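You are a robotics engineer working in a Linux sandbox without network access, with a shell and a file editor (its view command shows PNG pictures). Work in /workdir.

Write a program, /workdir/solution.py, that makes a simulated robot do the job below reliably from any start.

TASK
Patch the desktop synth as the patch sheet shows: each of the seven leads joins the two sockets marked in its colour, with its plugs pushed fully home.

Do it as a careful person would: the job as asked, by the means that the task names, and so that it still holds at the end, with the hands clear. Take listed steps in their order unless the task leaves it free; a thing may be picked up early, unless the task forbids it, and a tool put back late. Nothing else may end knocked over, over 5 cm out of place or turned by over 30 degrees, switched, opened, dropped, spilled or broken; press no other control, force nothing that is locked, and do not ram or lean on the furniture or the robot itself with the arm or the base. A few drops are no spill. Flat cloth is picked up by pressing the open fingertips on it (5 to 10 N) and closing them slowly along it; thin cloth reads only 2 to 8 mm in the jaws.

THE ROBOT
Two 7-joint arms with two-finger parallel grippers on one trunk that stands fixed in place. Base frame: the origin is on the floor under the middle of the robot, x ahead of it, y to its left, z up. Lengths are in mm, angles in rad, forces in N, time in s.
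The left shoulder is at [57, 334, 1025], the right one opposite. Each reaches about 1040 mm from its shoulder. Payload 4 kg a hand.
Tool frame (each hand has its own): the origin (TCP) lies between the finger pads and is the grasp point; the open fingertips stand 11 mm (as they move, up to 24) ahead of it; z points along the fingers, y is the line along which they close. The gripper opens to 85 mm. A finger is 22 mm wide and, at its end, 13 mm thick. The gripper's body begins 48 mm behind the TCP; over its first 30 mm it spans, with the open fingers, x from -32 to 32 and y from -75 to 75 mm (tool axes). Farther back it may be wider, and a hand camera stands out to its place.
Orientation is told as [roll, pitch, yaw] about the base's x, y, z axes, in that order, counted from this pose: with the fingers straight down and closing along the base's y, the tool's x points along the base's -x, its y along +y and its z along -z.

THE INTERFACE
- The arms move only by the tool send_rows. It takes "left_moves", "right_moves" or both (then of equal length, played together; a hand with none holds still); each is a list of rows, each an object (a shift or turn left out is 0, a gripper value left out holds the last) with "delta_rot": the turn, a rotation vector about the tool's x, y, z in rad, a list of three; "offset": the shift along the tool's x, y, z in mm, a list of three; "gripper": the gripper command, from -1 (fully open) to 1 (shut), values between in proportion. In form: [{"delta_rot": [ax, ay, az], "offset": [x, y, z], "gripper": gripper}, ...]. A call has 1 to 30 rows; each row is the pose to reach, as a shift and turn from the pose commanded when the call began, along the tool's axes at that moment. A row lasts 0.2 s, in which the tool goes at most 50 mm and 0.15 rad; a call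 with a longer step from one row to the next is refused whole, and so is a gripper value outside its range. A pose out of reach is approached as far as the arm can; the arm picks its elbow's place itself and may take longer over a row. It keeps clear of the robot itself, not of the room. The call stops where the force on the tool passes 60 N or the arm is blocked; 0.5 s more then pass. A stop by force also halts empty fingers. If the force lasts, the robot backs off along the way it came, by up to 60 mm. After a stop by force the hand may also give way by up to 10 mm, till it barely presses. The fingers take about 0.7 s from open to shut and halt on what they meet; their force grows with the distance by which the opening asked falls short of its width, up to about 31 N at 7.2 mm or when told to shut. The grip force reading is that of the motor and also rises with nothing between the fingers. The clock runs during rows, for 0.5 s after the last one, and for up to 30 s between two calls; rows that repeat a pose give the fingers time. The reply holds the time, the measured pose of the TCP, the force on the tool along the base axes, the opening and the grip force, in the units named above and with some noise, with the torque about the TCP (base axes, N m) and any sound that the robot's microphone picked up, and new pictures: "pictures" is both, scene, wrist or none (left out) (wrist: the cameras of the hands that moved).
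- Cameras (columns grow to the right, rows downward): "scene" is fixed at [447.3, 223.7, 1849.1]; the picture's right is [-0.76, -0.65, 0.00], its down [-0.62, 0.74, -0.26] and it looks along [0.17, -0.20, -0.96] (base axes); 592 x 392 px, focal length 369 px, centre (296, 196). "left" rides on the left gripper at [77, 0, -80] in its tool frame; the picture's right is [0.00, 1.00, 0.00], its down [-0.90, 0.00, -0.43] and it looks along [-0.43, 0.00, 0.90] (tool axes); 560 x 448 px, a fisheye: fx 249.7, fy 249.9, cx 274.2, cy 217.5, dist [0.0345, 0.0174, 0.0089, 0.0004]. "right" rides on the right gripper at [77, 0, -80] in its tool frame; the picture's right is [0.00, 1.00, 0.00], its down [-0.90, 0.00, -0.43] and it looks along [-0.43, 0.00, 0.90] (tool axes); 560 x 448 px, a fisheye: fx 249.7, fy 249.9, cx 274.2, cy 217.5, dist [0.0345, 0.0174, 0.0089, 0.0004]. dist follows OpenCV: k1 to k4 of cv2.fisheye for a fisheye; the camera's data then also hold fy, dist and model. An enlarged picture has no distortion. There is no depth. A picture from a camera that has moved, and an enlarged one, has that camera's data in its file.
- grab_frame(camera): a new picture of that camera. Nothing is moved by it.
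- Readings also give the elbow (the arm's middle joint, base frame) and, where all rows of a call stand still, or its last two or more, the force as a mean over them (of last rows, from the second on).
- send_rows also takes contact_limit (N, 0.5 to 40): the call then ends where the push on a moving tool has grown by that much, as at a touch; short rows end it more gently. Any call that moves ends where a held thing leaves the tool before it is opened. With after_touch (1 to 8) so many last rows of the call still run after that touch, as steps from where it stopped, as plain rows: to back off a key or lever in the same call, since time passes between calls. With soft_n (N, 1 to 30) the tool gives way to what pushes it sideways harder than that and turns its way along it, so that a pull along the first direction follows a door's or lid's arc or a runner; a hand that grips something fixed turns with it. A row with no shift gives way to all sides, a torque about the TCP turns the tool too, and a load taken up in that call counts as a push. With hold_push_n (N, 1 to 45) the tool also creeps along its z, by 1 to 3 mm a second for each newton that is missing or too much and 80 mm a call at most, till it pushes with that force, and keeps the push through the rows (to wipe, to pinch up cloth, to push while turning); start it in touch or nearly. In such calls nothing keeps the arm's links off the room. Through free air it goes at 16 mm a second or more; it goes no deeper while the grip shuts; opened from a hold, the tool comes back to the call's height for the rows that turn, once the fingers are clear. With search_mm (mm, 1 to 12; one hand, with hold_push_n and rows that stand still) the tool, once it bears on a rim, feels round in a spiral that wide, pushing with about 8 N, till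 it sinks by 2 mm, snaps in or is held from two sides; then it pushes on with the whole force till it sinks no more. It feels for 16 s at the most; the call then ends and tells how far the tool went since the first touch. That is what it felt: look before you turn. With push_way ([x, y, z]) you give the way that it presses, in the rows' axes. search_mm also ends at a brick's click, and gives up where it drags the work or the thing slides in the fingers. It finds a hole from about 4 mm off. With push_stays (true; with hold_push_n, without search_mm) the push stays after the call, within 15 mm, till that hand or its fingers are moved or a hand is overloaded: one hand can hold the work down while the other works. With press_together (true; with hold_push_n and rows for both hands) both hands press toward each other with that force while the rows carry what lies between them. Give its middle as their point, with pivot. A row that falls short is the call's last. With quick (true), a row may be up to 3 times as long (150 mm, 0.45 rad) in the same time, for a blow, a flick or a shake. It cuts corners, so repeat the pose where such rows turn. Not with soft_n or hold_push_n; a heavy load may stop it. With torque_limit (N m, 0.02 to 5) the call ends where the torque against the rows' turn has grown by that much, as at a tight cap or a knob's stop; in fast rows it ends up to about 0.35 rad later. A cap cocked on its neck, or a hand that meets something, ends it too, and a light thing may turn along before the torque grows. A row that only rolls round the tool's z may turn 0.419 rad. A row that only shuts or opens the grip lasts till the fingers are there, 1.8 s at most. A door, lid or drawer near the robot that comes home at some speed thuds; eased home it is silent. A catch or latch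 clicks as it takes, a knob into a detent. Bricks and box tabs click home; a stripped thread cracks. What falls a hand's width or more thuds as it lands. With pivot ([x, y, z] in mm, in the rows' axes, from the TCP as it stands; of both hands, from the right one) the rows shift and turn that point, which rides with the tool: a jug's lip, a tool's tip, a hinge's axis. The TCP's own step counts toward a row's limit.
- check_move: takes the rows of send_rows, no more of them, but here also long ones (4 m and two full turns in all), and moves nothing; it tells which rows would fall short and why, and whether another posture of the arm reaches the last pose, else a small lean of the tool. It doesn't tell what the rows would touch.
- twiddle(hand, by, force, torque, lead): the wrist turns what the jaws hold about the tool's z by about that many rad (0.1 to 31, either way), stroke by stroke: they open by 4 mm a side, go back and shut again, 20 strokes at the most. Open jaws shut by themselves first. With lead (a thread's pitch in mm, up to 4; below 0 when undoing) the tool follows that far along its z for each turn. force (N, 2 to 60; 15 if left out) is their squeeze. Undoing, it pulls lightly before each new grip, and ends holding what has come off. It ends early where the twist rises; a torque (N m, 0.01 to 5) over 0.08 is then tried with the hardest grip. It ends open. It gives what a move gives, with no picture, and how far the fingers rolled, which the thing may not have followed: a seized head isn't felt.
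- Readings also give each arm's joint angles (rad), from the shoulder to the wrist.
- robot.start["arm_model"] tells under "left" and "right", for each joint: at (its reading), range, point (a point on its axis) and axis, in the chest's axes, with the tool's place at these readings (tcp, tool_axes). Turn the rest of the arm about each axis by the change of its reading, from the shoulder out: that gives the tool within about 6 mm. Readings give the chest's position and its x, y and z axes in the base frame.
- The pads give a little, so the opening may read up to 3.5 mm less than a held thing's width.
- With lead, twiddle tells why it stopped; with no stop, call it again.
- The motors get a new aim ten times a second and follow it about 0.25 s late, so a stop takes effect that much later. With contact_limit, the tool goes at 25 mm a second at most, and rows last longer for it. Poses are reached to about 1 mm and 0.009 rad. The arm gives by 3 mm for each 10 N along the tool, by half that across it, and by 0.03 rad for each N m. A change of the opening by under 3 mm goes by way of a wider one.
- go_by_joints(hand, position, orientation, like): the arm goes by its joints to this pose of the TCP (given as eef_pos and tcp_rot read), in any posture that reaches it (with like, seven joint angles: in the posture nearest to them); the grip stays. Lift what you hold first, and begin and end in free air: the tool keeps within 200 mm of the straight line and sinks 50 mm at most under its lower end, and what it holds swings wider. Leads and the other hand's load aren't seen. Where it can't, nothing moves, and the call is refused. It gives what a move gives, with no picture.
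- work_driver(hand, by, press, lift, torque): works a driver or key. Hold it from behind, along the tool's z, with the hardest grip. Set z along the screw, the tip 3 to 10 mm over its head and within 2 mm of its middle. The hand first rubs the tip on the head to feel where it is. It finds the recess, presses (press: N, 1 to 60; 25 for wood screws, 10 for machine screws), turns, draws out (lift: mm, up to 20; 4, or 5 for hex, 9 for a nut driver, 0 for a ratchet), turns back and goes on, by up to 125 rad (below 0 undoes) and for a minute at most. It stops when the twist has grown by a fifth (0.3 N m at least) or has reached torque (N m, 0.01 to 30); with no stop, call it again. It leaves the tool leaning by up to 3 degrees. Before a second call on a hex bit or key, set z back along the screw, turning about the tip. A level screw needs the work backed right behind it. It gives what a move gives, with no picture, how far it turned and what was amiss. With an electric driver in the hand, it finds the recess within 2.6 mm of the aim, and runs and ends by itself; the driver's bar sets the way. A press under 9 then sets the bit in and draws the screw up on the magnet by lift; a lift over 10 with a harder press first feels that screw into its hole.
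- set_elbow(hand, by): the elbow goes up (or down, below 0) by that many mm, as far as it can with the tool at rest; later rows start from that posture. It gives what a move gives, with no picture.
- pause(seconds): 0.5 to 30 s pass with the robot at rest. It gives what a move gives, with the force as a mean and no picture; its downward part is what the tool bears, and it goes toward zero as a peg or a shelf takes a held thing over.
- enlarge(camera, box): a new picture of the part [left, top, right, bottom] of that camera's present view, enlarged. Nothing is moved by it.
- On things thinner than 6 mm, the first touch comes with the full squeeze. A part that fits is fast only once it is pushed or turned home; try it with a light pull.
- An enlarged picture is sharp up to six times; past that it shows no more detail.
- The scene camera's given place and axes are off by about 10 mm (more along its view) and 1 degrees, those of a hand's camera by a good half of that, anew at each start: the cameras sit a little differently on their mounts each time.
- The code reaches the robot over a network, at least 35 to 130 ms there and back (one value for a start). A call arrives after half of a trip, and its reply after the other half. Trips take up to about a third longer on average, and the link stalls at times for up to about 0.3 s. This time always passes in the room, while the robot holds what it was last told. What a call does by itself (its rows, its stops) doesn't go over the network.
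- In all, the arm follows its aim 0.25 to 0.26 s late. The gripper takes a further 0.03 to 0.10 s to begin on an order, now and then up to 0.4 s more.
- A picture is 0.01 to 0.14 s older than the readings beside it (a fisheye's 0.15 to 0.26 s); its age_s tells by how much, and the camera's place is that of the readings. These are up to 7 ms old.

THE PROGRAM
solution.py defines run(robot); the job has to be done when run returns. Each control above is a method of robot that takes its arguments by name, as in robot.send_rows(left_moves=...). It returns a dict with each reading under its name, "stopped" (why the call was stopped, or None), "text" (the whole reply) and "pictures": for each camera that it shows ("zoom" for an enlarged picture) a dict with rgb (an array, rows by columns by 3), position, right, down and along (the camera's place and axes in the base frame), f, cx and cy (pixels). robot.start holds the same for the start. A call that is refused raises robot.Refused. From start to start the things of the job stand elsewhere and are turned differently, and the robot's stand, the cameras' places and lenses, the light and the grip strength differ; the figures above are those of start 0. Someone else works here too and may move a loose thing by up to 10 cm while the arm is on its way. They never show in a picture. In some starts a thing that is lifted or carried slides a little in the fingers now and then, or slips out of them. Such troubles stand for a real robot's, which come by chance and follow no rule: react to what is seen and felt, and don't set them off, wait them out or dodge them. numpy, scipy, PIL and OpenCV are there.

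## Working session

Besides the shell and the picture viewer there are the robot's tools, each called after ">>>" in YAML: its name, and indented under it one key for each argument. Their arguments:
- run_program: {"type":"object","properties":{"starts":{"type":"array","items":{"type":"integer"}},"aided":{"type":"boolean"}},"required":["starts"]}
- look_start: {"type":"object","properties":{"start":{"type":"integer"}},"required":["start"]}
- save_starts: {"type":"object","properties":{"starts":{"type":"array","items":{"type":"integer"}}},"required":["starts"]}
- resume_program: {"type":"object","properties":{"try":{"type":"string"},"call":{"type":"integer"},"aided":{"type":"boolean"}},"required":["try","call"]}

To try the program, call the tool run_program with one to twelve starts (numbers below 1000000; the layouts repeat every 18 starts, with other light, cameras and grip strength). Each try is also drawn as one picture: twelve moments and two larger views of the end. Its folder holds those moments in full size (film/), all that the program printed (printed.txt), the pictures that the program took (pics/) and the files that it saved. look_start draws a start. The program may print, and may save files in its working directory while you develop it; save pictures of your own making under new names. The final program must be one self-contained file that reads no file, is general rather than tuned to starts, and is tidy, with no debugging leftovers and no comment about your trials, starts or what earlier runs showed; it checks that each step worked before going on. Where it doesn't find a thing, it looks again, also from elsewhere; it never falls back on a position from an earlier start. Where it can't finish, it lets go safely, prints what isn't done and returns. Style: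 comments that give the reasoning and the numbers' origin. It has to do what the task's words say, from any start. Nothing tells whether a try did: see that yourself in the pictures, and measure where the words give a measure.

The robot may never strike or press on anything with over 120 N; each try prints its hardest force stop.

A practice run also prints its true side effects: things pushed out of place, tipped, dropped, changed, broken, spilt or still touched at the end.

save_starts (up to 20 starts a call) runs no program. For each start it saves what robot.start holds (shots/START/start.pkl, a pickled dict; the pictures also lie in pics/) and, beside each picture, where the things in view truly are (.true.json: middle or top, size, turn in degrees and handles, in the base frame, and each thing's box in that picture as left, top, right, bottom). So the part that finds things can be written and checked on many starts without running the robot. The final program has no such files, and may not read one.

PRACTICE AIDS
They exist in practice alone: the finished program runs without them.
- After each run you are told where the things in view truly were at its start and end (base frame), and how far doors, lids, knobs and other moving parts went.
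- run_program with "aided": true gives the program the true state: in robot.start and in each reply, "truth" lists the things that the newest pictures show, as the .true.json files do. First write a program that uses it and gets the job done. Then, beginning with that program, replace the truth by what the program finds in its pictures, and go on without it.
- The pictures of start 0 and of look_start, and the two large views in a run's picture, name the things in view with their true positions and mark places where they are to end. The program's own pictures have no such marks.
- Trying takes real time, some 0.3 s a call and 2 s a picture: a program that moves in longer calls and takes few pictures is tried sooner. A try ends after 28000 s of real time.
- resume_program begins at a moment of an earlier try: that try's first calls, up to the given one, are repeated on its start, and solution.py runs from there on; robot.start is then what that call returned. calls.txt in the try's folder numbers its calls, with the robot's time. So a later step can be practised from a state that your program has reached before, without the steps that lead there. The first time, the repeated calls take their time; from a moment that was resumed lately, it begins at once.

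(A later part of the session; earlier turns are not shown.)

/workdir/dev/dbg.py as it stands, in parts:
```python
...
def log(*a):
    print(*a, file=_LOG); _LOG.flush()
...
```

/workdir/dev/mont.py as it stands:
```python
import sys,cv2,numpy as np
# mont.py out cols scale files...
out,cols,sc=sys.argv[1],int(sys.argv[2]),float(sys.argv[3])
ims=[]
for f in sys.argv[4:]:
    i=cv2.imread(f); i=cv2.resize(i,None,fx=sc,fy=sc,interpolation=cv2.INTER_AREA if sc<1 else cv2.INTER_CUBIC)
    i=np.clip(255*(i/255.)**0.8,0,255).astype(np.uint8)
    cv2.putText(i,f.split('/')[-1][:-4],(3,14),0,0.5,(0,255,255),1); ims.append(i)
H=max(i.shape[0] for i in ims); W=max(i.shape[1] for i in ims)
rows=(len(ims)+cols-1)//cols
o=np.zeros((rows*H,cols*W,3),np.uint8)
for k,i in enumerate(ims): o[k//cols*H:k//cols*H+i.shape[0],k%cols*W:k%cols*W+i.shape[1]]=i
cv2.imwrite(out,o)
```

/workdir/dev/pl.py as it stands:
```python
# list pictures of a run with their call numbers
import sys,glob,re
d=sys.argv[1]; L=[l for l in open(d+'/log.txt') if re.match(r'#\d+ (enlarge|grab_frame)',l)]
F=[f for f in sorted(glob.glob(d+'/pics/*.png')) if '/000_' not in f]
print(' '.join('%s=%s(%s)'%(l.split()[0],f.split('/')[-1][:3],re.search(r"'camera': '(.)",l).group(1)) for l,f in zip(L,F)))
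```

View /workdir/v/a.png

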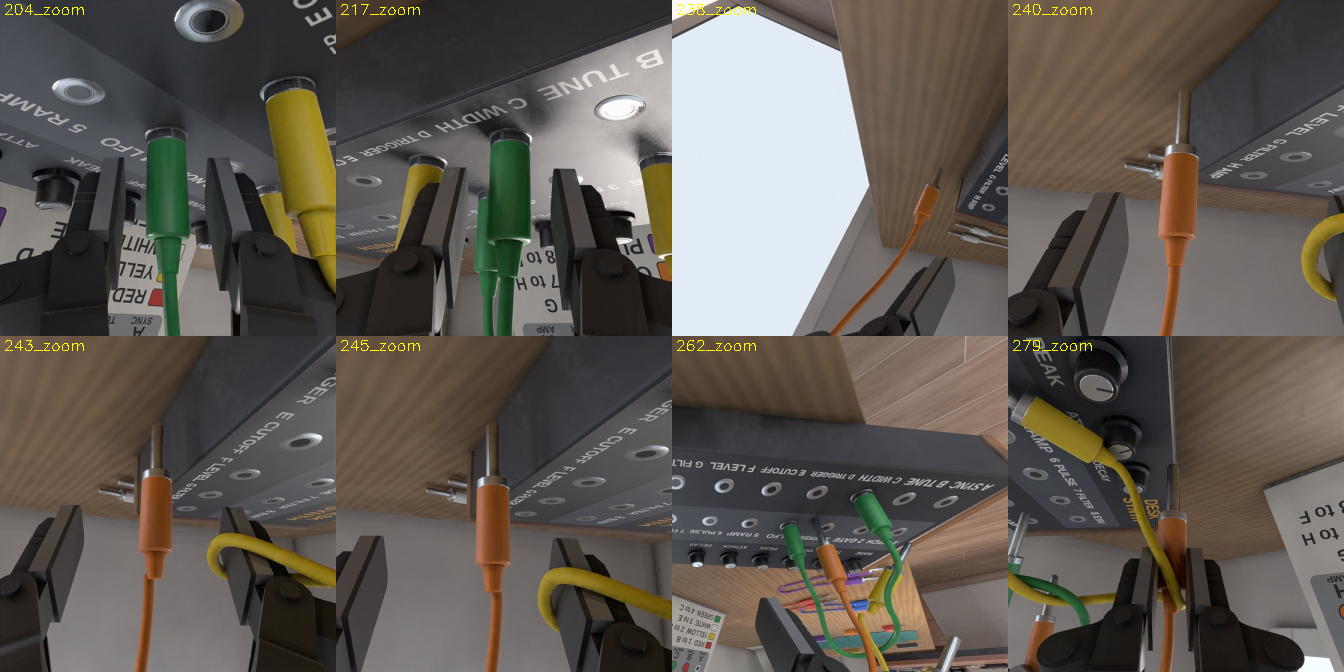

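View /workdir/v/b.png

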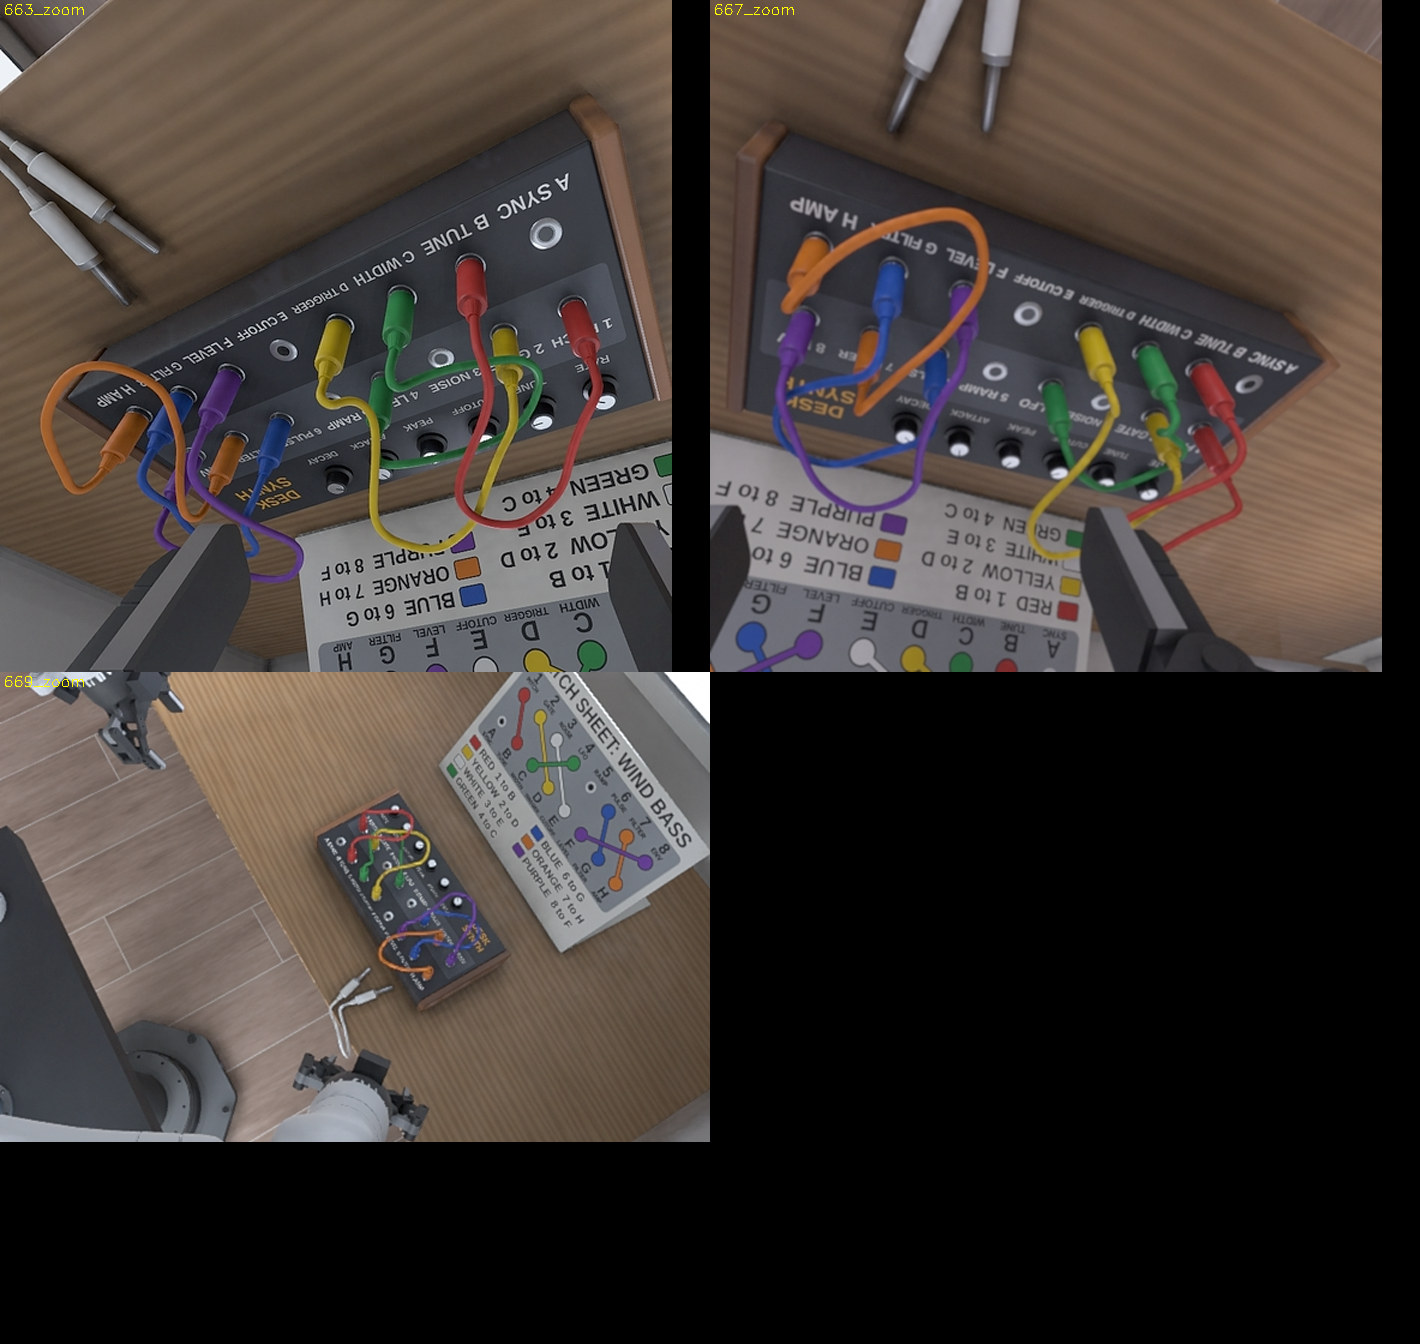

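```bash
cd /workdir && cat > dev/seg.sh <<'E'
#!/bin/bash
# seg.sh RUN colour [nth trouble]  : log from LEAD colour to its first TROUBLE/RESULT
awk -v c="$2" -v n="${3:-1}" '$0 ~ "^LEAD "c {f=1} f{print} (f && ($0 ~ "^TROUBLE" || $0 ~ "^RESULT")){k++; if(k>=n)exit}' runs/$1/log.txt | sed 's/ q\[[^]]*\] e\[[^]]*\]//g; s/np.float64//g; s/send_rows/rows/; s/go_by_joints/joints/' | grep -v -E "enlarge|pause|   grasp" | cut -c1-${4:-200}
E
chmod +x dev/seg.sh; dev/seg.sh 011_start15 orange; dev/seg.sh 011_start3 blue
```

```text
LEAD orange {'left': 6, 'right': 15} {'left': (34, (-44.671240488496906)), 'right': (34, (37.52498923948164))} t 275.4
#147 joints t=279.2  | l [480.3, 299.2, 1060.3] F[1.3, 0.6, 0.0] w27.5
#148 rows t=280.4  | r [479.8, -240.2, 1059.8] F[0.1, -0.2, 0.7] w84.7
#149 joints t=283.4  | r [669.9, -386.3, 922.7] F[0.1, 0.0, 0.4] w84.7
#151 joints t=285.7  | r [640.9, -373.4, 844.0] F[0.5, 1.2, 0.2] w84.7
#152 rows t=286.8  | r [640.7, -373.5, 843.9] F[-0.1, 1.0, -0.3] w36.4
#154 rows t=288.5  | r [639.3, -374.2, 785.5] F[-0.6, -0.7, 0.3] w36.4
#155 rows t=289.9 {'contact_limit': 8} | r [639.7, -372.4, 764.0] F[-0.1, -0.1, 0.0] w36.4
#156 rows t=291.1  | r [639.7, -372.4, 764.5] F[0.4, 0.0, 0.9] w14.2
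#157 rows t=293.1  | r [639.3, -372.7, 874.2] F[0.3, 0.0, -0.3] w14.2
#158 rows t=295.9  | r [573.3, -304.4, 1069.3] F[0.3, 0.0, -0.3] w14.2
#159 rows t=298.3  | r [574.1, -135.6, 1068.9] F[0.0, 0.1, -0.5] w14.2
#160 rows t=299.7  | l [480.4, 299.2, 1060.3] F[-0.5, -0.2, -1.0] w84.8
#161 joints t=303.7  | l [661.3, 49.1, 911.8] F[0.1, 0.6, 0.0] w84.8
  hanging left [([608.2, -81.5, 814.5], [0.061, 0.062, -0.996], 1.0, 0.7)] 
#164 rows t=308.5  | l [595.3, -33.2, 844.7] F[4.8, 15.2, -0.6] w58.6
  hanging left [([606.4, -60.8, 826.4], [0.062, -0.07, -0.996], 0.93, 0.91)] 
#167 rows t=313.1  | l [581.7, -28.6, 849.6] F[4.0, 6.7, 0.8] w57.5
  hanging left [([618.6, -65.5, 827.6], [0.062, -0.061, -0.996], 0.85, 0.84)] 
#170 rows t=316.6  | l [593.1, -31.6, 851.8] F[1.8, 3.3, -0.1] w56.7
  hanging left [([608.0, -59.4, 826.0], [0.056, -0.084, -0.995], 0.94, 0.92)] 
#173 rows t=320.1  | l [585.4, -24.3, 849.5] F[0.9, 0.7, -0.3] w56.5
  hanging left [([607.8, -59.8, 826.9], [0.053, -0.082, -0.995], 0.91, 0.88)] 
#175 rows t=321.8  | l [605.7, -41.0, 836.4] F[2.8, 10.8, 1.2] w57.5
  hanging left [([608.6, -61.2, 827.4], [0.051, -0.072, -0.996], 0.97, 0.89)] 
#177 rows t=323.4  | l [605.8, -46.5, 837.7] F[2.2, 15.8, 0.5] w58.4
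#178 rows t=324.8  | l [605.9, -46.2, 838.7] F[3.8, 16.4, 2.3] w13.7
#179 rows t=328.0  | l [567.7, 9.0, 1040.7] F[-0.9, 0.0, -0.6] w13.7 | r [578.5, -82.4, 858.6] F[1.2, -0.5, 1.0] w14.2 heard: pop, pop
#180 rows t=329.4  | r [580.8, -83.7, 857.7] F[4.0, -1.5, -0.6] w84.7
#181 rows t=330.9  | r [557.2, -108.9, 907.6] F[0.0, 0.2, -0.4] w85.4
#182 joints t=332.8  | r [643.1, -180.5, 912.7] F[-0.1, -0.2, -0.2] w85.4
  hanging right [([581.8, -59.4, 850.2], [-0.007, 0.114, -0.993], 0.98, 0.8), ([581.3, -7.4, 909.1], [-0.197, 0.067, -0.978], 0.43, 0.62)] 
   swivel right 104.6 0.4
#185 joints t=337.4  | r [642.7, -179.8, 912.9] F[0.6, -0.6, 0.4] w85.4
#186 rows t=339.5  | r [553.8, -93.2, 874.6] F[1.3, -1.4, 1.7] w56.9
  hanging right [([584.6, -52.1, 854.0], [-0.02, -0.053, -0.998], 0.95, 0.77)] 
#189 rows t=343.5  | r [559.9, -80.4, 885.9] F[-0.8, -0.5, 0.4] w56.5
  hanging right [([583.4, -55.0, 848.6], [-0.02, -0.057, -0.998], 1.0, 0.92)] 
#192 rows t=346.7  | r [559.1, -82.6, 881.1] F[-0.2, 1.8, 1.1] w56.5
  hanging right [([583.2, -56.1, 848.2], [-0.021, -0.056, -0.998], 1.0, 0.97)] 
#194 rows t=348.3  | r [578.0, -64.1, 859.4] F[0.0, 0.1, 0.0] w56.5
  hanging right [([584.1, -55.4, 849.2], [-0.022, -0.051, -0.998], 1.0, 0.91)] 
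#196 rows t=349.7  | r [580.0, -61.9, 862.2] F[-0.3, 0.2, 0.2] w56.5
#197 rows t=352.1  | r [587.0, -69.9, 864.9] F[6.5, -8.1, 2.0] w14.9
#198 rows t=354.1  | l [587.2, 46.8, 957.0] F[-0.9, -0.5, 0.0] w13.7 | r [582.1, -87.6, 965.9] F[-0.1, -0.1, -0.6] w14.1 heard: pop
#199 rows t=356.5  | l [710.5, -32.9, 942.7] F[-0.3, -1.2, -0.3] w13.7 | r [697.7, -167.2, 944.9] F[-0.4, -0.3, 0.1] w14.1
#200 rows t=358.1  | l [710.1, -30.8, 883.9] F[-0.8, -0.5, -0.5] w13.7
  in hand left [13.9, -0.0, 38.2] [0.628, -0.0, 0.778] -> [([11.7, -0.0, 41.2], [0.631, 0.001, 0.776], 0.66), ([11.7, -0.0, 41.2], [0.631, 0.001, 0.776], 0.66)] 
  rings []
#202 rows t=359.9  | l [708.2, -28.8, 867.8] F[0.2, -0.3, -0.9] w13.7
#203 rows t=361.9 {'contact_limit': 7} | l [707.5, -29.0, 851.2] F[0.0, 0.1, 1.1] w13.7
  entered 0 0 [-0.3, 0.4, 17.7] [0.0, 0.1, 1.1]
#204 rows t=366.3 {'contact_limit': 24.0} | l [709.1, -29.2, 819.6] F[-0.5, 1.3, 2.4] w13.7 stopped in row 18 (left hand): the force on the tool changed by as much as was asked; the commanded pose now
  pushed left orange [1.3, -0.3, -13.7] [-0.5, 1.3, 2.4] snap False pitch 39 heading -45
#205 rows t=367.2  | l [708.6, -28.8, 820.1] F[1.7, 0.8, 2.8] w27.7
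  standing orange 0.06 [0.0, -1.0, 13.2] [([-0.378, -0.32, -0.463], 0.39), ([-0.3, -0.5, 12.4], 0.27)] 
#207 rows t=369.1  | l [712.9, -36.0, 831.3] F[0.7, 0.0, 0.0] w27.7
#208 rows t=369.9  | l [714.8, -34.6, 832.6] F[-0.5, 0.0, 0.8] w27.7
#209 rows t=370.7  | l [713.8, -35.7, 832.7] F[-0.1, -0.2, 0.2] w27.7
#210 rows t=371.8  | l [713.8, -35.7, 832.7] F[0.0, -0.6, -0.1] w4.7
TROUBLE orange the left jaws closed to 4.7 mm, not on a barrel t 371.8
LEAD blue {'left': 5, 'right': 14} {'left': (34, (-48.59717639694052)), 'right': (34, (37.83969724326892))} t 538.5
#330 joints t=543.5  | r [479.8, -296.9, 1060.2] F[-0.4, -0.3, -0.6] w27.4
#331 rows t=544.9  | l [480.1, 243.1, 1060.1] F[0.9, 0.5, -0.3] w85.1
#332 joints t=548.4  | l [697.7, 382.0, 924.8] F[-0.5, -0.6, 0.4] w85.1
#334 joints t=550.9  | l [687.7, 406.4, 846.3] F[-0.5, -0.4, -0.3] w85.1
#335 rows t=552.2  | l [688.2, 406.3, 845.8] F[-0.1, 0.1, -0.3] w36.4
#337 rows t=553.7  | l [687.5, 406.2, 786.0] F[-0.3, 0.0, -0.6] w36.4
#338 rows t=554.5  | l [687.4, 406.3, 788.8] F[-0.7, -0.2, 0.0] w36.4
#339 rows t=555.9 {'contact_limit': 8} | l [688.1, 407.5, 768.0] F[-0.6, -0.1, 0.4] w36.4
#340 rows t=557.1  | l [688.3, 407.4, 768.3] F[0.4, 0.5, 0.7] w14.0
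#341 rows t=559.1  | l [687.6, 406.0, 874.5] F[0.3, -0.1, -1.1] w14.0
#342 rows t=562.1  | l [572.8, 441.3, 1072.9] F[-1.1, -0.2, -0.9] w14.0
#343 rows t=567.8  | l [588.9, -45.6, 1069.6] F[-0.3, 0.2, 0.6] w14.0
#344 rows t=569.1  | r [479.9, -297.0, 1060.1] F[-0.1, 0.0, 0.3] w85.0
#345 joints t=573.0  | r [645.4, -243.2, 914.0] F[0.2, -0.3, -0.3] w85.0
  hanging right [([598.4, -127.4, 825.5], [-0.106, 0.05, -0.993], 1.0, 0.94), ([625.7, -22.0, 836.8], [-0.358, -0.083, -0.93], 0.49, 0.4), ([635.0, -54.3, 889.9], [-0.065, 0.139, -0.988], 0.38, 0.35)]
#348 rows t=578.2  | r [571.2, -152.8, 855.5] F[-0.4, -0.4, 0.0] w56.0
  hanging right [([600.1, -127.3, 826.6], [-0.119, 0.048, -0.992], 1.0, 0.97)] T[598, -128, 809]/7 T[587, -38, 1047]/80
#350 rows t=579.8  | r [595.4, -134.3, 838.6] F[0.5, -0.1, 0.1] w56.0
  hanging right [([600.4, -127.4, 826.8], [-0.118, 0.048, -0.992], 1.0, 0.96)] T[598, -128, 809]/7 T[587, -37, 1047]/80
#352 rows t=581.8  | r [595.5, -134.6, 838.4] F[0.3, 0.3, 0.1] w13.5
#353 rows t=584.8  | l [597.4, -97.7, 859.7] F[0.0, 0.3, 0.8] w14.0 | r [585.7, -200.4, 1035.4] F[-0.3, 0.5, -0.6] w13.5
#354 rows t=586.1  | l [597.9, -98.4, 860.4] F[0.1, 0.3, -0.3] w85.4
#355 rows t=587.7  | l [582.9, -66.0, 908.7] F[-0.6, 0.3, 0.1] w85.4
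#356 joints t=589.2  | l [682.6, -14.1, 914.1] F[0.2, -0.5, 0.0] w85.4
  hanging left [([605.4, -137.1, 830.4], [-0.074, -0.041, -0.996], 1.0, 0.98)] T[584, -205, 1006]/24 T[604, -136, 813]/5
#359 rows t=594.0  | l [598.1, -88.7, 862.8] F[9.3, 12.1, 0.3] w58.3
  hanging left [([604.1, -138.6, 831.1], [-0.081, -0.005, -0.997], 1.0, 0.84)] T[585, -204, 1006]/24 T[604, -136, 813]/5
#361 rows t=596.2  | l [598.1, -130.0, 847.3] F[3.8, 19.6, 7.3] w59.2
  hanging left [([604.6, -138.8, 828.3], [-0.058, -0.049, -0.997], 1.0, 0.84)] T[584, -204, 1006]/24 T[604, -136, 813]/5
#363 rows t=597.8  | l [600.8, -131.6, 842.9] F[3.3, 20.1, 9.6] w59.2
#364 rows t=599.2  | l [604.4, -130.5, 845.9] F[7.7, 19.9, 9.0] w13.3
#365 rows t=601.7  | l [595.3, -119.4, 958.0] F[-0.1, 0.4, -0.2] w13.3 | r [608.1, -240.3, 963.3] F[0.2, 0.4, 0.1] w13.5 heard: pop
TROUBLE blue the left hand fell short of [ 606. -104.  969.] t 601.7
```

```bash
cd /workdir && dev/seg.sh 011_start8 white 2 190 | tail -62; dev/seg.sh 011_start8 yellow 1 190 | tail -30
```

```text
#353 rows t=618.2  | r [608.2, -390.2, 845.0] F[0.0, 0.7, 0.8] w36.6
#355 rows t=619.9  | r [608.0, -391.0, 786.3] F[0.8, -0.1, -0.2] w36.6
#356 rows t=621.3 {'contact_limit': 8} | r [607.9, -390.2, 765.0] F[0.3, 0.3, 1.2] w36.6
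#357 rows t=622.5  | r [607.9, -390.2, 765.2] F[0.2, 1.3, 0.0] w13.8
#358 rows t=624.6  | r [607.0, -390.9, 875.4] F[-0.2, -1.3, 0.1] w13.8
#359 rows t=627.6  | r [570.1, -404.2, 1070.5] F[-0.2, -0.2, -1.9] w13.8
#360 rows t=631.6  | r [569.9, -96.1, 1069.7] F[-0.4, -1.0, -0.5] w13.8
#361 rows t=633.1  | l [480.3, 249.7, 1059.8] F[-0.3, -0.2, -0.1] w85.1
#362 joints t=636.9  | l [650.8, 92.0, 912.8] F[0.1, -0.3, 0.0] w85.1
  hanging left [([581.9, -10.2, 827.2], [-0.092, -0.068, -0.993], 0.98, 0.96), ([588.0, 37.7, 916.9], [0.378, 0.017, -0.925], 0.52, 0.45), ([613.0, 52.8, 920.1], [0.305, -0.522, -0.797], 0.4
#365 rows t=642.8  | l [559.8, 21.9, 857.8] F[-0.3, 0.2, 0.2] w56.5
  hanging left [([582.4, -12.4, 827.6], [-0.09, -0.049, -0.995], 0.81, 0.79), ([596.2, 49.0, 850.2], [-0.083, 0.223, -0.971], 0.68, 0.4), ([584.7, 27.0, 836.0], [-0.093, -0.359, -0.929], 0.6
#367 rows t=646.2  | l [576.8, -5.8, 840.0] F[-0.4, -0.6, 0.4] w56.5
  hanging left [([581.8, -12.7, 827.6], [-0.091, -0.046, -0.995], 0.74, 0.84), ([601.6, -3.2, 823.4], [-0.089, -0.57, -0.817], 0.59, 0.3), ([603.8, 35.1, 819.7], [-0.082, 0.192, -0.978], 0.4
#369 rows t=649.7  | l [576.7, -5.6, 840.1] F[-0.9, -0.8, -0.1] w14.0
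#370 rows t=653.0  | l [569.4, 58.9, 1033.3] F[-0.3, -0.4, -1.2] w14.0 | r [573.6, -42.3, 859.2] F[0.1, 0.6, 0.3] w13.8
#371 rows t=654.4  | r [573.8, -42.3, 859.2] F[0.2, -0.5, -0.2] w85.2
#372 rows t=656.0  | r [555.1, -70.6, 908.8] F[-0.1, -0.1, 0.7] w85.2
#373 joints t=657.4  | r [644.4, -137.6, 912.9] F[-0.4, 0.2, 0.2] w85.2
  hanging right [([590.3, -5.3, 831.9], [-0.109, -0.075, -0.991], 0.96, 0.76), ([762.3, 226.3, 591.8], [0.507, -0.419, -0.753], 0.57, 0.41), ([608.1, 87.7, 877.1], [-0.37, 0.08, -0.926], 0.4
#376 rows t=663.4  | r [569.9, -32.9, 866.4] F[0.1, 0.5, -0.1] w56.3
  hanging right [([589.5, -3.7, 827.2], [-0.09, 0.055, -0.994], 1.0, 0.86), ([561.2, 41.6, 843.4], [-0.16, -0.698, -0.698], 0.62, 0.47), ([614.8, -43.7, 846.7], [-0.049, 0.334, -0.941], 0.57
#378 rows t=666.6  | r [583.8, -11.0, 839.2] F[0.4, 0.1, -0.9] w56.3
  hanging right [([590.5, -3.3, 826.4], [-0.099, 0.046, -0.994], 0.95, 0.83), ([622.2, -32.2, 836.0], [-0.099, 0.003, -0.995], 0.53, 0.4), ([627.6, -16.1, 809.5], [-0.032, 0.43, -0.902], 0.3
#380 rows t=669.2  | r [585.9, -9.9, 838.1] F[0.0, 0.2, 0.6] w56.3
#381 rows t=670.7  | r [586.6, -9.3, 839.0] F[0.2, -0.3, 0.3] w13.8
#382 rows t=672.9  | l [583.9, 101.3, 962.4] F[0.2, 0.0, 0.3] w14.0 | r [584.2, -35.3, 961.9] F[0.5, 0.3, -0.3] w13.8
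#383 rows t=675.3  | l [706.9, 23.6, 942.7] F[-0.3, -0.1, -0.2] w14.0 | r [694.9, -105.7, 943.6] F[-0.5, 0.5, 0.1] w13.8
#384 rows t=677.0  | l [709.0, 26.1, 884.4] F[1.3, 1.1, -0.5] w14.0
  in hand left [14.3, -0.0, 36.6] [0.565, -0.0, 0.825] -> [([14.0, -0.6, 38.3], [0.568, 0.012, 0.823], 0.73), ([22.7, -0.4, 48.0], [0.57, 0.008, 0.822], 0.55)] T[700, -101, 914]/0 T[716, 20,
  rings [[-1.002, 0.583]]
#386 rows t=678.9  | l [707.2, 26.9, 870.0] F[-0.3, 0.1, 0.5] w14.0
#387 rows t=679.7  | l [707.4, 24.9, 868.5] F[-0.3, 0.3, 0.4] w14.0
#388 rows t=680.7  | l [708.2, 26.8, 867.7] F[-0.4, 0.5, 0.5] w14.0
#389 rows t=682.7 {'contact_limit': 7} | l [707.2, 25.2, 853.7] F[1.3, -2.2, 4.4] w14.0
  entered 0 0 [0.0, -1.2, 19.3] [1.3, -2.2, 4.4]
#390 rows t=686.1 {'contact_limit': 24.0} | l [708.7, 24.4, 839.0] F[0.4, -3.1, 2.9] w14.0 stopped in row 14 (left hand): the force on the tool changed by as much as was asked; the commanded
  pushed left white [1.2, -2.0, 4.5] [0.4, -3.1, 2.9] snap False pitch 35 heading -41
#391 rows t=687.1  | l [708.4, 26.4, 840.1] F[1.9, -1.1, 3.8] w27.9
  standing white -0.09 [0.8, -0.2, 17.9] [([-0.2, -0.7, 3.1], 0.68), ([-0.5, -0.6, 20.3], 0.69)] T[700, -101, 914]/0 T[715, 19, 808]/1
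#393 rows t=688.8  | l [707.4, 24.1, 851.6] F[0.0, 1.2, 0.3] w28.5
#394 rows t=689.6  | l [707.6, 25.2, 855.3] F[0.1, 0.0, 0.1] w28.5
#395 rows t=690.5  | l [708.0, 25.0, 852.7] F[-0.3, 0.1, -0.3] w28.5
#396 rows t=691.7  | l [707.9, 25.0, 852.7] F[-0.8, -0.8, 1.4] w14.1
#397 rows t=694.2 {'contact_limit': 27.0} | l [708.4, 24.9, 851.7] F[-1.3, 0.7, 0.9] w14.1 stopped in row 9 (left hand): the force on the tool changed by as much as was asked; the commanded 
  pushed left white [0.5, -0.5, 19.4] [-1.3, 0.7, 0.9] snap False pitch 34 heading -41
#398 rows t=698.2 {'contact_limit': 40} | l [708.3, 24.9, 903.1] F[0.3, 0.3, -0.8] w14.1
#399 rows t=699.7  | l [708.8, 24.5, 942.1] F[-1.0, -0.6, 0.1] w14.1
TROUBLE white the white plug did not go into its socket t 699.7
#400 rows t=701.9  | l [583.2, 48.8, 961.0] F[-0.8, 0.6, -0.6] w14.1 | r [584.2, -88.5, 963.5] F[0.0, 0.4, 0.2] w13.8
#401 rows t=703.9  | l [576.0, 0.8, 861.2] F[-0.1, 0.4, 0.3] w13.6 | r [567.7, -99.1, 1032.2] F[0.3, 0.5, -0.8] w13.8
#402 rows t=705.4  | l [576.0, 0.9, 861.1] F[0.2, 0.0, -0.3] w85.4
#403 rows t=707.0  | l [558.7, 30.1, 909.1] F[0.4, -0.6, 0.8] w85.4
#404 joints t=708.7  | l [651.7, 91.5, 912.8] F[-0.4, 0.2, 0.0] w85.4
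  hanging left [([613.8, 52.3, 919.9], [0.338, -0.14, -0.931], 0.54, 0.6), ([709.1, -159.6, 638.4], [0.297, 0.19, -0.936], 0.51, 0.49), ([588.6, 33.6, 917.0], [0.384, -0.025, -0.923], 0.49, 
#407 joints t=713.4  | l [645.3, 101.2, 929.9] F[0.4, -0.1, 0.2] w85.4
  hanging left [([559.3, -28.9, 836.2], [0.148, -0.478, -0.866], 0.62, 0.85), ([717.8, -107.4, 622.8], [0.305, 0.291, -0.907], 0.59, 0.58), ([607.6, 60.5, 937.6], [0.33, -0.223, -0.917], 0.5
#410 rows t=720.2  | l [533.0, 10.3, 853.2] F[0.0, -0.2, -0.1] w56.3
  hanging left [([602.4, -43.9, 838.4], [0.257, -0.209, -0.943], 0.53, 0.41), ([506.9, -28.4, 839.2], [0.2, -0.357, -0.913], 0.52, 0.3), ([569.8, 8.0, 874.0], [0.279, -0.145, -0.949], 0.43, 
#412 rows t=723.8  | l [533.1, 10.5, 853.0] F[-0.4, 0.0, 0.2] w85.1
#413 rows t=725.6  | l [501.4, 54.6, 895.7] F[-0.6, -0.6, 0.1] w85.1
TROUBLE white the dangling white plug went out of sight t 725.6
#62 rows t=127.8  | r [594.4, 9.9, 841.1] F[-0.2, -0.3, 0.0] w56.3
  hanging right [([600.6, 19.1, 829.6], [0.035, 0.101, -0.994], 1.0, 0.84)] T[565, 103, 1050]/81 T[600, 20, 812]/7
#64 rows t=130.1  | r [594.4, 9.6, 840.9] F[-0.2, -0.2, 0.5] w14.1
#65 rows t=133.5  | l [576.1, 40.5, 860.4] F[0.0, -0.9, -0.2] w14.0 | r [568.2, -62.1, 1033.7] F[0.7, 0.0, -1.0] w14.1
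#66 rows t=135.0  | l [576.1, 40.6, 860.3] F[0.3, 1.3, 0.4] w85.1
#67 rows t=136.6  | l [556.1, 68.7, 908.7] F[-0.4, 0.8, 0.0] w85.1
#68 joints t=138.2  | l [645.4, 136.0, 912.5] F[-0.6, -0.4, 0.0] w85.1
  hanging left [([564.0, 3.1, 841.9], [-0.072, -0.286, -0.955], 1.0, 0.74), ([570.2, -103.0, 845.0], [0.232, 0.043, -0.972], 0.41, 0.42)] T[573, -5, 827]/2 T[567, -66, 1003]/23
#71 rows t=144.5  | l [535.9, 40.0, 860.1] F[0.3, -0.5, 0.2] w56.0
  hanging left [([577.8, -7.7, 844.4], [-0.038, 0.084, -0.996], 1.0, 0.84)] T[578, -6, 827]/2 T[567, -66, 1003]/23
#74 rows t=149.6  | l [555.2, 22.2, 878.4] F[0.6, -0.5, 0.5] w56.0
  hanging left [([578.5, -8.0, 843.3], [-0.044, 0.11, -0.993], 1.0, 0.94)] T[578, -6, 827]/2 T[567, -66, 1003]/23
#76 rows t=151.7  | l [574.3, -3.2, 856.5] F[0.3, 0.3, 0.3] w56.0
  hanging left [([589.9, -25.1, 839.6], [-0.042, 0.103, -0.994], 1.0, 0.94)] T[588, -23, 825]/2 T[567, -66, 1003]/23
#78 rows t=154.1  | l [555.0, 22.7, 875.5] F[0.7, -0.3, -0.4] w56.0
  hanging left [([574.5, -10.0, 841.4], [-0.038, 0.062, -0.997], 1.0, 0.89)] T[578, -17, 825]/1 T[567, -66, 1003]/23
#81 rows t=158.3  | l [550.6, 22.2, 870.3] F[-0.1, 0.9, 0.5] w56.0
  hanging left [([578.4, -10.9, 842.8], [-0.044, 0.103, -0.994], 1.0, 0.95)] T[578, -8, 825]/1 T[567, -65, 1003]/23
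#84 rows t=162.0  | l [555.4, 20.1, 873.0] F[-1.1, -0.1, 0.5] w56.0
  hanging left [([577.2, -13.2, 843.4], [-0.045, 0.113, -0.993], 1.0, 0.95)] T[578, -8, 825]/1 T[567, -66, 1003]/23
#86 rows t=165.2  | l [573.2, -5.7, 855.6] F[0.5, -0.2, 0.3] w56.0
  hanging left [([584.7, -14.8, 844.0], [-0.039, 0.11, -0.993], 1.0, 0.96)] T[584, -12, 825]/1 T[567, -66, 1003]/23
#88 joints t=168.0  | l [572.9, -6.4, 855.3] F[0.5, -0.6, -0.5] w56.0
#89 rows t=169.3  | l [552.5, 20.2, 871.4] F[0.6, 0.7, 0.4] w56.0
  hanging left [([575.5, -7.4, 843.0], [-0.042, 0.084, -0.996], 1.0, 0.89)] T[577, -9, 825]/1 T[567, -65, 1003]/23
#92 rows t=172.7  | l [550.2, 25.5, 870.1] F[0.1, 0.3, -0.2] w56.0
  hanging left [([578.2, -8.1, 842.5], [-0.044, 0.103, -0.994], 1.0, 0.89)] T[578, -7, 825]/2 T[567, -66, 1003]/23
#94 rows t=175.0  | l [550.2, 25.6, 869.9] F[0.6, -0.6, -0.8] w85.3
#95 rows t=176.6  | l [523.9, 62.4, 923.1] F[-0.2, 0.1, 0.0] w85.3
TROUBLE yellow the dangling yellow plug does not keep still t 176.6
```

```bash
cd /workdir && for s in 3 8 12 15 16; do echo "== $s"; grep -h -o -E "(stopped[^|]*|heard: .*|REFUSED.*)" runs/011_start$s/log.txt | sed 's/row [0-9]*/row N/' | cut -c1-110 | sort | uniq -c | sort -rn; done; dev/seg.sh 011_start16 orange 1 190 | tail -62
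```

```text
== 3
     14 stopped in row N (left hand): the force on the tool changed by as much as was asked; the commanded pose now li
      8 stopped in row N (right hand): the force on the tool changed by as much as was asked; the commanded pose now l
      3 heard: snap stopped in row N (right hand): the force on the tool changed by as much as was asked; the commande
      3 heard: snap stopped in row N (left hand): the force on the tool changed by as much as was asked; the commanded
      1 stopped (right hand): the arm was blocked; the commanded pose is now the measured one t 645.7
      1 stopped (right hand): the arm was blocked; the commanded pose is now the measured one
      1 stopped (left hand): the held thing left the tool; the commanded pose is now the measured one t 1453.9
      1 stopped (left hand): the held thing left the tool; the commanded pose is now the measured one t 1392.6
      1 stopped (left hand): the held thing left the tool; the commanded pose is now the measured one
      1 heard: thud, thud, thud, thud stops so far: 1
      1 heard: thud, thud stops so far: 1 stopped (left hand): the held thing left the tool; the commanded pose is now
      1 heard: thud stops so far: 1
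      1 heard: pop, thud, thud, thud stops so far: 1
      1 heard: pop
== 8
      6 heard: snap stopped in row N (right hand): the force on the tool changed by as much as was asked; the commande
      6 heard: snap stopped in row N (left hand): the force on the tool changed by as much as was asked; the commanded
      5 stopped in row N (right hand): the force on the tool changed by as much as was asked; the commanded pose now l
      2 stopped in row N (left hand): the force on the tool changed by as much as was asked; the commanded pose now li
== 12
     49 stopped in row N (left hand): the force on the tool changed by as much as was asked; the commanded pose now li
      2 heard: snap stopped in row N (right hand): the force on the tool changed by as much as was asked; the commande
      2 heard: snap stopped in row N (left hand): the force on the tool changed by as much as was asked; the commanded
      1 heard: pop, pop
      1 heard: pop
== 15
     10 stopped in row N (right hand): the force on the tool changed by as much as was asked; the commanded pose now l
      2 stopped (right hand): the arm was blocked (hand on something outside); the commanded pose is now the measured 
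      2 heard: snap stopped in row N (right hand): the force on the tool changed by as much as was asked; the commande
      2 heard: snap stopped in row N (left hand): the force on the tool changed by as much as was asked; the commanded
      1 stopped in row N (left hand): the force on the tool changed by as much as was asked; the commanded pose now li
      1 heard: thud, thud, thud stops so far: 1
      1 heard: pop, pop
      1 heard: pop stops so far: 1
      1 heard: pop
== 16
     11 stopped in row N (right hand): the force on the tool changed by as much as was asked; the commanded pose now l
      9 stopped in row N (left hand): the force on the tool changed by as much as was asked; the commanded pose now li
      2 heard: snap stopped in row N (right hand): the force on the tool changed by as much as was asked; the commande
      2 heard: snap stopped in row N (left hand): the force on the tool changed by as much as was asked; the commanded
      1 heard: thud, thud, thud
      1 heard: pop, pop
#212 rows t=377.1  | r [583.6, -112.3, 907.3] F[0.0, -0.1, 0.7] w85.3
#213 joints t=378.9  | r [666.2, -187.4, 912.0] F[0.8, -0.3, -0.4] w85.3
  hanging right [([610.1, -79.8, 847.0], [0.068, 0.276, -0.959], 0.96, 0.67), ([603.4, 27.0, 864.3], [-0.086, -0.462, -0.883], 0.59, 0.52)] 
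   swivel right 113.4 0.4
#216 joints t=383.3  | r [665.7, -188.3, 912.6] F[-0.6, 0.3, 0.1] w85.3
#217 rows t=385.6  | r [578.9, -115.0, 863.3] F[0.0, 0.9, 0.2] w56.4
  hanging right [([607.8, -54.0, 851.1], [0.062, 0.162, -0.985], 1.0, 0.63)] 
#220 rows t=389.1  | r [576.8, -88.1, 868.5] F[-0.8, 0.1, -0.4] w56.4
  hanging right [([609.0, -53.0, 850.7], [0.057, 0.135, -0.989], 1.0, 0.75)] 
#222 rows t=391.1  | r [600.6, -63.2, 860.5] F[-3.3, -5.7, 1.6] w56.6
  hanging right [([611.9, -50.6, 849.2], [0.056, 0.126, -0.991], 1.0, 0.75)] 
#224 rows t=392.9  | r [578.0, -84.1, 864.3] F[-0.2, -0.1, 0.4] w56.1
  hanging right [([609.9, -55.2, 851.2], [0.059, 0.118, -0.991], 1.0, 0.79)] 
#226 rows t=394.8  | r [601.6, -63.9, 859.4] F[-0.9, -1.8, -0.3] w56.1
  hanging right [([611.3, -51.9, 850.6], [0.055, 0.129, -0.99], 1.0, 0.73)] 
#228 rows t=396.5  | r [603.4, -61.2, 859.8] F[-0.7, -3.1, 1.3] w56.0
#229 rows t=397.7  | r [603.6, -59.0, 859.6] F[0.9, -0.6, 0.8] w13.7
#230 rows t=399.9  | l [606.9, 50.4, 965.2] F[-0.6, -0.4, -0.4] w14.3 | r [615.1, -91.2, 959.8] F[0.4, -0.2, -0.5] w13.7
#231 rows t=402.4  | l [736.2, -36.8, 941.2] F[0.2, 0.3, -1.2] w14.3 | r [724.4, -169.0, 941.0] F[-0.1, 0.4, -0.5] w13.7
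#232 rows t=403.7  | l [736.0, -38.2, 886.9] F[1.0, 0.1, 0.2] w14.3
  in hand left [15.2, -0.0, 38.7] [0.604, -0.0, 0.797] -> [([12.2, 1.5, 39.7], [0.601, 0.003, 0.799], 0.64), ([12.1, 1.4, 39.7], [0.602, 0.003, 0.799], 0.64)] 
  rings []
#234 rows t=405.5  | l [734.2, -35.8, 868.6] F[1.0, 0.4, -0.1] w14.3
#235 rows t=406.3  | l [734.7, -36.0, 868.2] F[-0.2, -0.3, 0.0] w14.3
#236 rows t=407.0  | l [733.6, -36.7, 865.9] F[0.1, 0.6, -0.5] w14.3
#237 rows t=408.5 {'contact_limit': 7} | l [733.8, -36.9, 868.4] F[-0.1, -1.0, -0.4] w14.3 stopped in row 5 (left hand): the force on the tool changed by as much as was asked; the commanded 
  entered 0 0 [-0.5, -0.6, 35.2] [-0.1, -1.0, -0.4]
#238 rows t=409.3  | l [733.7, -36.6, 868.2] F[-0.5, 0.1, 0.7] w14.3
#239 rows t=410.0  | l [734.1, -35.3, 867.3] F[-0.1, 0.6, 0.6] w14.3
#240 rows t=410.8  | l [732.6, -35.5, 864.9] F[1.0, 0.1, -0.2] w14.3
#241 rows t=411.5  | l [733.7, -35.9, 866.3] F[0.9, -0.7, -0.4] w14.3
#242 rows t=413.2 {'contact_limit': 7} | l [732.7, -35.8, 866.9] F[0.6, -0.5, -0.3] w14.3 stopped in row 5 (left hand): the force on the tool changed by as much as was asked; the commanded p
  entered 4 0 [-0.2, -0.6, 35.0] [0.6, -0.5, -0.3]
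#243 rows t=413.9  | l [733.9, -36.6, 867.8] F[0.5, -0.1, 0.7] w14.3
#244 rows t=414.9  | l [734.7, -36.3, 868.7] F[0.3, 0.6, -0.4] w14.3
#245 rows t=415.6  | l [735.2, -37.6, 867.2] F[0.3, 0.7, 0.1] w14.3
#246 rows t=416.4  | l [735.1, -37.4, 868.7] F[-0.2, 0.5, -0.1] w14.3
#247 rows t=418.1 {'contact_limit': 7} | l [734.9, -37.0, 868.9] F[0.3, -0.6, 0.0] w14.3 stopped in row 6 (left hand): the force on the tool changed by as much as was asked; the commanded po
  entered -4 0 [-0.1, 0.3, 34.9] [0.3, -0.6, 0.0]
#248 rows t=418.8  | l [735.4, -38.2, 870.4] F[0.5, -0.4, -0.1] w14.3
#249 rows t=420.1  | l [732.1, -35.3, 864.8] F[-0.3, 0.2, 0.2] w14.3
#250 rows t=421.8 {'contact_limit': 7} | l [732.3, -33.4, 865.5] F[0.1, -1.1, 0.8] w14.3 stopped in row 6 (left hand): the force on the tool changed by as much as was asked; the commanded po
  entered 8 0 [0.2, 1.2, 34.6] [0.1, -1.1, 0.8]
#251 rows t=422.5  | l [732.3, -35.7, 866.9] F[-0.3, -0.4, 0.6] w14.3
#252 rows t=423.9  | l [736.2, -37.6, 869.7] F[0.0, -0.4, -1.1] w14.3
#253 rows t=424.7  | l [736.4, -38.8, 869.3] F[1.0, -0.2, 1.3] w14.3
#254 rows t=426.4 {'contact_limit': 7} | l [736.0, -38.4, 869.6] F[-1.3, 0.6, -0.3] w14.3 stopped in row 6 (left hand): the force on the tool changed by as much as was asked; the commanded p
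  entered -8 0 [-0.1, -0.0, 34.7] [-1.3, 0.6, -0.3]
#255 rows t=427.2  | l [736.2, -39.4, 870.5] F[-0.3, 0.1, 0.9] w14.3
#256 rows t=428.1  | l [735.7, -34.5, 867.8] F[0.8, -0.6, 0.5] w14.3
#257 rows t=429.9 {'contact_limit': 7} | l [735.5, -33.8, 867.8] F[1.1, 0.0, 0.5] w14.3 stopped in row 6 (left hand): the force on the tool changed by as much as was asked; the commanded pos
  entered 0 2.5 [1.4, 2.4, 34.7] [1.1, 0.0, 0.5]
#258 rows t=430.6  | l [734.1, -37.3, 869.4] F[0.4, 0.1, -0.7] w14.3
#259 rows t=431.4  | l [731.7, -39.0, 867.6] F[-0.2, 0.1, -0.4] w14.3
#260 rows t=432.1  | l [733.5, -37.6, 866.2] F[-0.4, 0.0, 1.1] w14.3
#261 rows t=432.9  | l [732.8, -37.8, 867.2] F[-0.3, 0.7, -0.7] w14.3
#262 rows t=434.3 {'contact_limit': 7} | l [733.1, -37.1, 868.0] F[-0.3, -0.2, -1.4] w14.3 stopped in row 4 (left hand): the force on the tool changed by as much as was asked; the commanded 
  entered 0 -2.5 [-1.0, -0.9, 34.9] [-0.3, -0.2, -1.4]
#263 rows t=435.0  | l [734.2, -37.1, 869.6] F[0.3, 0.0, 0.2] w14.3
#264 rows t=437.9 {'contact_limit': 40} | l [732.8, -37.1, 903.2] F[0.1, -0.4, 0.2] w14.3
#265 rows t=439.3  | l [734.3, -36.3, 942.5] F[0.1, 0.1, -0.8] w14.3
TROUBLE orange the orange plug did not go into its socket t 439.3
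```

```bash
cd /workdir && dev/seg.sh 011_start16 orange 1 190 | head -42 | tail -26;  grep -n -B6 -A2 "held thing left" runs/011_start3/log.txt | sed 's/ q\[[^]]*\] e\[[^]]*\]//g' | cut -c1-220 | head -40
```

```text
  hanging left [([634.7, -71.5, 827.7], [0.049, -0.072, -0.996], 0.91, 0.98)] 
#195 rows t=354.2  | l [610.6, -39.3, 851.4] F[4.1, 8.8, -0.8] w58.6
  hanging left [([610.2, -44.4, 827.1], [0.041, -0.19, -0.981], 0.97, 0.86)] 
#198 rows t=358.1  | l [585.4, -9.8, 846.0] F[8.4, 0.9, 1.0] w57.9
  hanging left [([633.9, -65.1, 827.0], [0.029, -0.07, -0.997], 0.93, 0.95)] 
#201 rows t=362.3  | l [606.4, -29.4, 849.5] F[0.1, 0.8, 0.4] w56.2
  hanging left [([636.6, -67.1, 827.8], [0.042, -0.077, -0.996], 0.92, 0.98)] 
#204 rows t=365.9  | l [613.8, -30.6, 850.4] F[0.2, -0.6, -0.2] w56.2
  hanging left [([637.1, -68.1, 828.0], [0.04, -0.074, -0.996], 0.98, 0.98)] 
#206 rows t=367.6  | l [636.1, -49.2, 839.7] F[0.9, 11.0, -1.0] w58.7
  hanging left [([636.5, -67.7, 826.8], [0.048, -0.086, -0.995], 0.99, 0.79)] 
#208 rows t=369.6  | l [633.9, -55.1, 838.4] F[1.9, 14.8, 0.4] w59.6
#209 rows t=371.0  | l [635.7, -53.2, 839.7] F[3.9, 15.8, 1.0] w13.9
#210 rows t=374.2  | l [592.1, 1.0, 1041.3] F[0.2, -0.3, -0.9] w13.7 | r [605.2, -85.1, 858.2] F[-0.4, -0.7, -0.2] w13.5 heard: pop, pop
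#211 rows t=375.5  | r [605.2, -84.3, 858.6] F[0.2, 0.3, -0.1] w85.3
#212 rows t=377.1  | r [583.6, -112.3, 907.3] F[0.0, -0.1, 0.7] w85.3
#213 joints t=378.9  | r [666.2, -187.4, 912.0] F[0.8, -0.3, -0.4] w85.3
  hanging right [([610.1, -79.8, 847.0], [0.068, 0.276, -0.959], 0.96, 0.67), ([603.4, 27.0, 864.3], [-0.086, -0.462, -0.883], 0.59, 0.52)] 
   swivel right 113.4 0.4
#216 joints t=383.3  | r [665.7, -188.3, 912.6] F[-0.6, 0.3, 0.1] w85.3
#217 rows t=385.6  | r [578.9, -115.0, 863.3] F[0.0, 0.9, 0.2] w56.4
  hanging right [([607.8, -54.0, 851.1], [0.062, 0.162, -0.985], 1.0, 0.63)] 
#220 rows t=389.1  | r [576.8, -88.1, 868.5] F[-0.8, 0.1, -0.4] w56.4
  hanging right [([609.0, -53.0, 850.7], [0.057, 0.135, -0.989], 1.0, 0.75)] 
#222 rows t=391.1  | r [600.6, -63.2, 860.5] F[-3.3, -5.7, 1.6] w56.6
  hanging right [([611.9, -50.6, 849.2], [0.056, 0.126, -0.991], 1.0, 0.75)] 
1133-#813 enlarge t= {'camera': 'right', 'box': [213, 171, 314, 434]}
1134-  standing red -0.0 [-1.0, 1.0, 23.0] [([1.9, -1.6, 0.2], 0.26), ([-1.0, 0.8, 19.2], 0.27)] T[688, 67, 776]/21 T[663, 161, 912]/1
1135-#814 send_rows t=1388.0  | r [674.5, 37.0, 827.8] F[-0.4, 0.0, -0.4] w27.7 stops so far: 1
1136-#815 send_rows t=1388.7  | r [674.3, 37.6, 834.6] F[0.2, -0.7, 0.6] w27.7 stops so far: 1
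1137-#816 send_rows t=1389.7  | r [674.4, 37.7, 834.8] F[-0.1, -0.9, -0.2] w2.8 stops so far: 1
1138-TROUBLE red the right jaws closed to 2.8 mm, not on a barrel t 1389.7
1139:#817 go_by_joints t=1392.6  | r [587.2, -206.7, 1013.0] F[0.0, -1.4, -0.1] w2.6 stops so far: 1 stopped (left hand): the held thing left the tool; the commanded pose is now the measured one
1140:TROUBLE red stopped (left hand): the held thing left the tool; the commanded pose is now the measured one t 1392.6
1141-#818 go_by_joints t=1394.7  | r [479.9, -297.6, 1059.9] F[-0.1, 0.4, 0.6] w2.6 stops so far: 1
1142-#819 send_rows t=1396.3  | l [659.2, 172.9, 946.2] F[0.2, 0.3, 0.7] w85.3 stops so far: 1
--
1181-#848 enlarge t= {'camera': 'left', 'box': [176, 122, 354, 373]}
1182-  hanging left [([627.1, 5.0, 858.4], [-0.498, -0.003, -0.867], 1.0, 0.79)] T[575, -20, 1052]/72 T[618, 6, 842]/29
1183-#849 send_rows t=1444.5  | l [622.2, 8.7, 871.4] F[0.9, 0.2, -0.4] w13.5 stops so far: 1
1184-#850 send_rows t=1447.8  | l [574.7, 139.7, 1022.1] F[4.5, -11.1, -16.3] w13.5 | r [583.8, 53.9, 872.8] F[-5.0, 12.3, 15.4] w13.7 stops so far: 1
1185-#851 send_rows t=1450.4  | r [581.6, 58.9, 877.7] F[-1.3, 3.7, 2.8] w85.1 stops so far: 1
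1186-#852 send_rows t=1452.0  | r [565.2, 19.5, 909.4] F[-1.5, 7.5, 2.8] w84.6 stops so far: 1
1187:#853 go_by_joints t=1453.9  | r [668.6, -52.1, 911.3] F[0.5, 0.0, -0.2] w85.1 heard: thud, thud stops so far: 1 stopped (left hand): the held thing left the tool; the commanded pose is now the measured one
1188:TROUBLE red stopped (left hand): the held thing left the tool; the commanded pose is now the measured one t 1453.9
1189-#854 go_by_joints t=1459.5  | r [480.3, -297.3, 1059.8] F[-0.3, 0.4, 0.6] w85.1 stops so far: 1
1190-#855 send_rows t=1461.1  | l [577.3, 149.2, 1035.3] F[-0.7, 0.0, 1.1] w85.4 stops so far: 1
```

```bash
cd /workdir && python dev/pl.py runs/011_start8 | tr ' ' '\n' | awk -F'[#=]' '$2>=360 && $2<=425' | tr '\n' ' '
```

```text
#364=407(l) #366=410(l) #368=412(l) #375=419(r) #377=421(r) #379=423(r) #385=430(l) #392=437(l) #406=451(l) #409=455(l) #411=457(l) #417=463(l) #420=466(l) #422=468(l) 
```

```bash
cd /workdir && R=runs/011_start8/pics; python dev/mont.py v/a.png 4 0.65 $R/407_zoom.png $R/412_zoom.png $R/419_zoom.png $R/430_zoom.png $R/437_zoom.png $R/451_zoom.png $R/455_zoom.png $R/457_zoom.png
```

```text
(no output)
```

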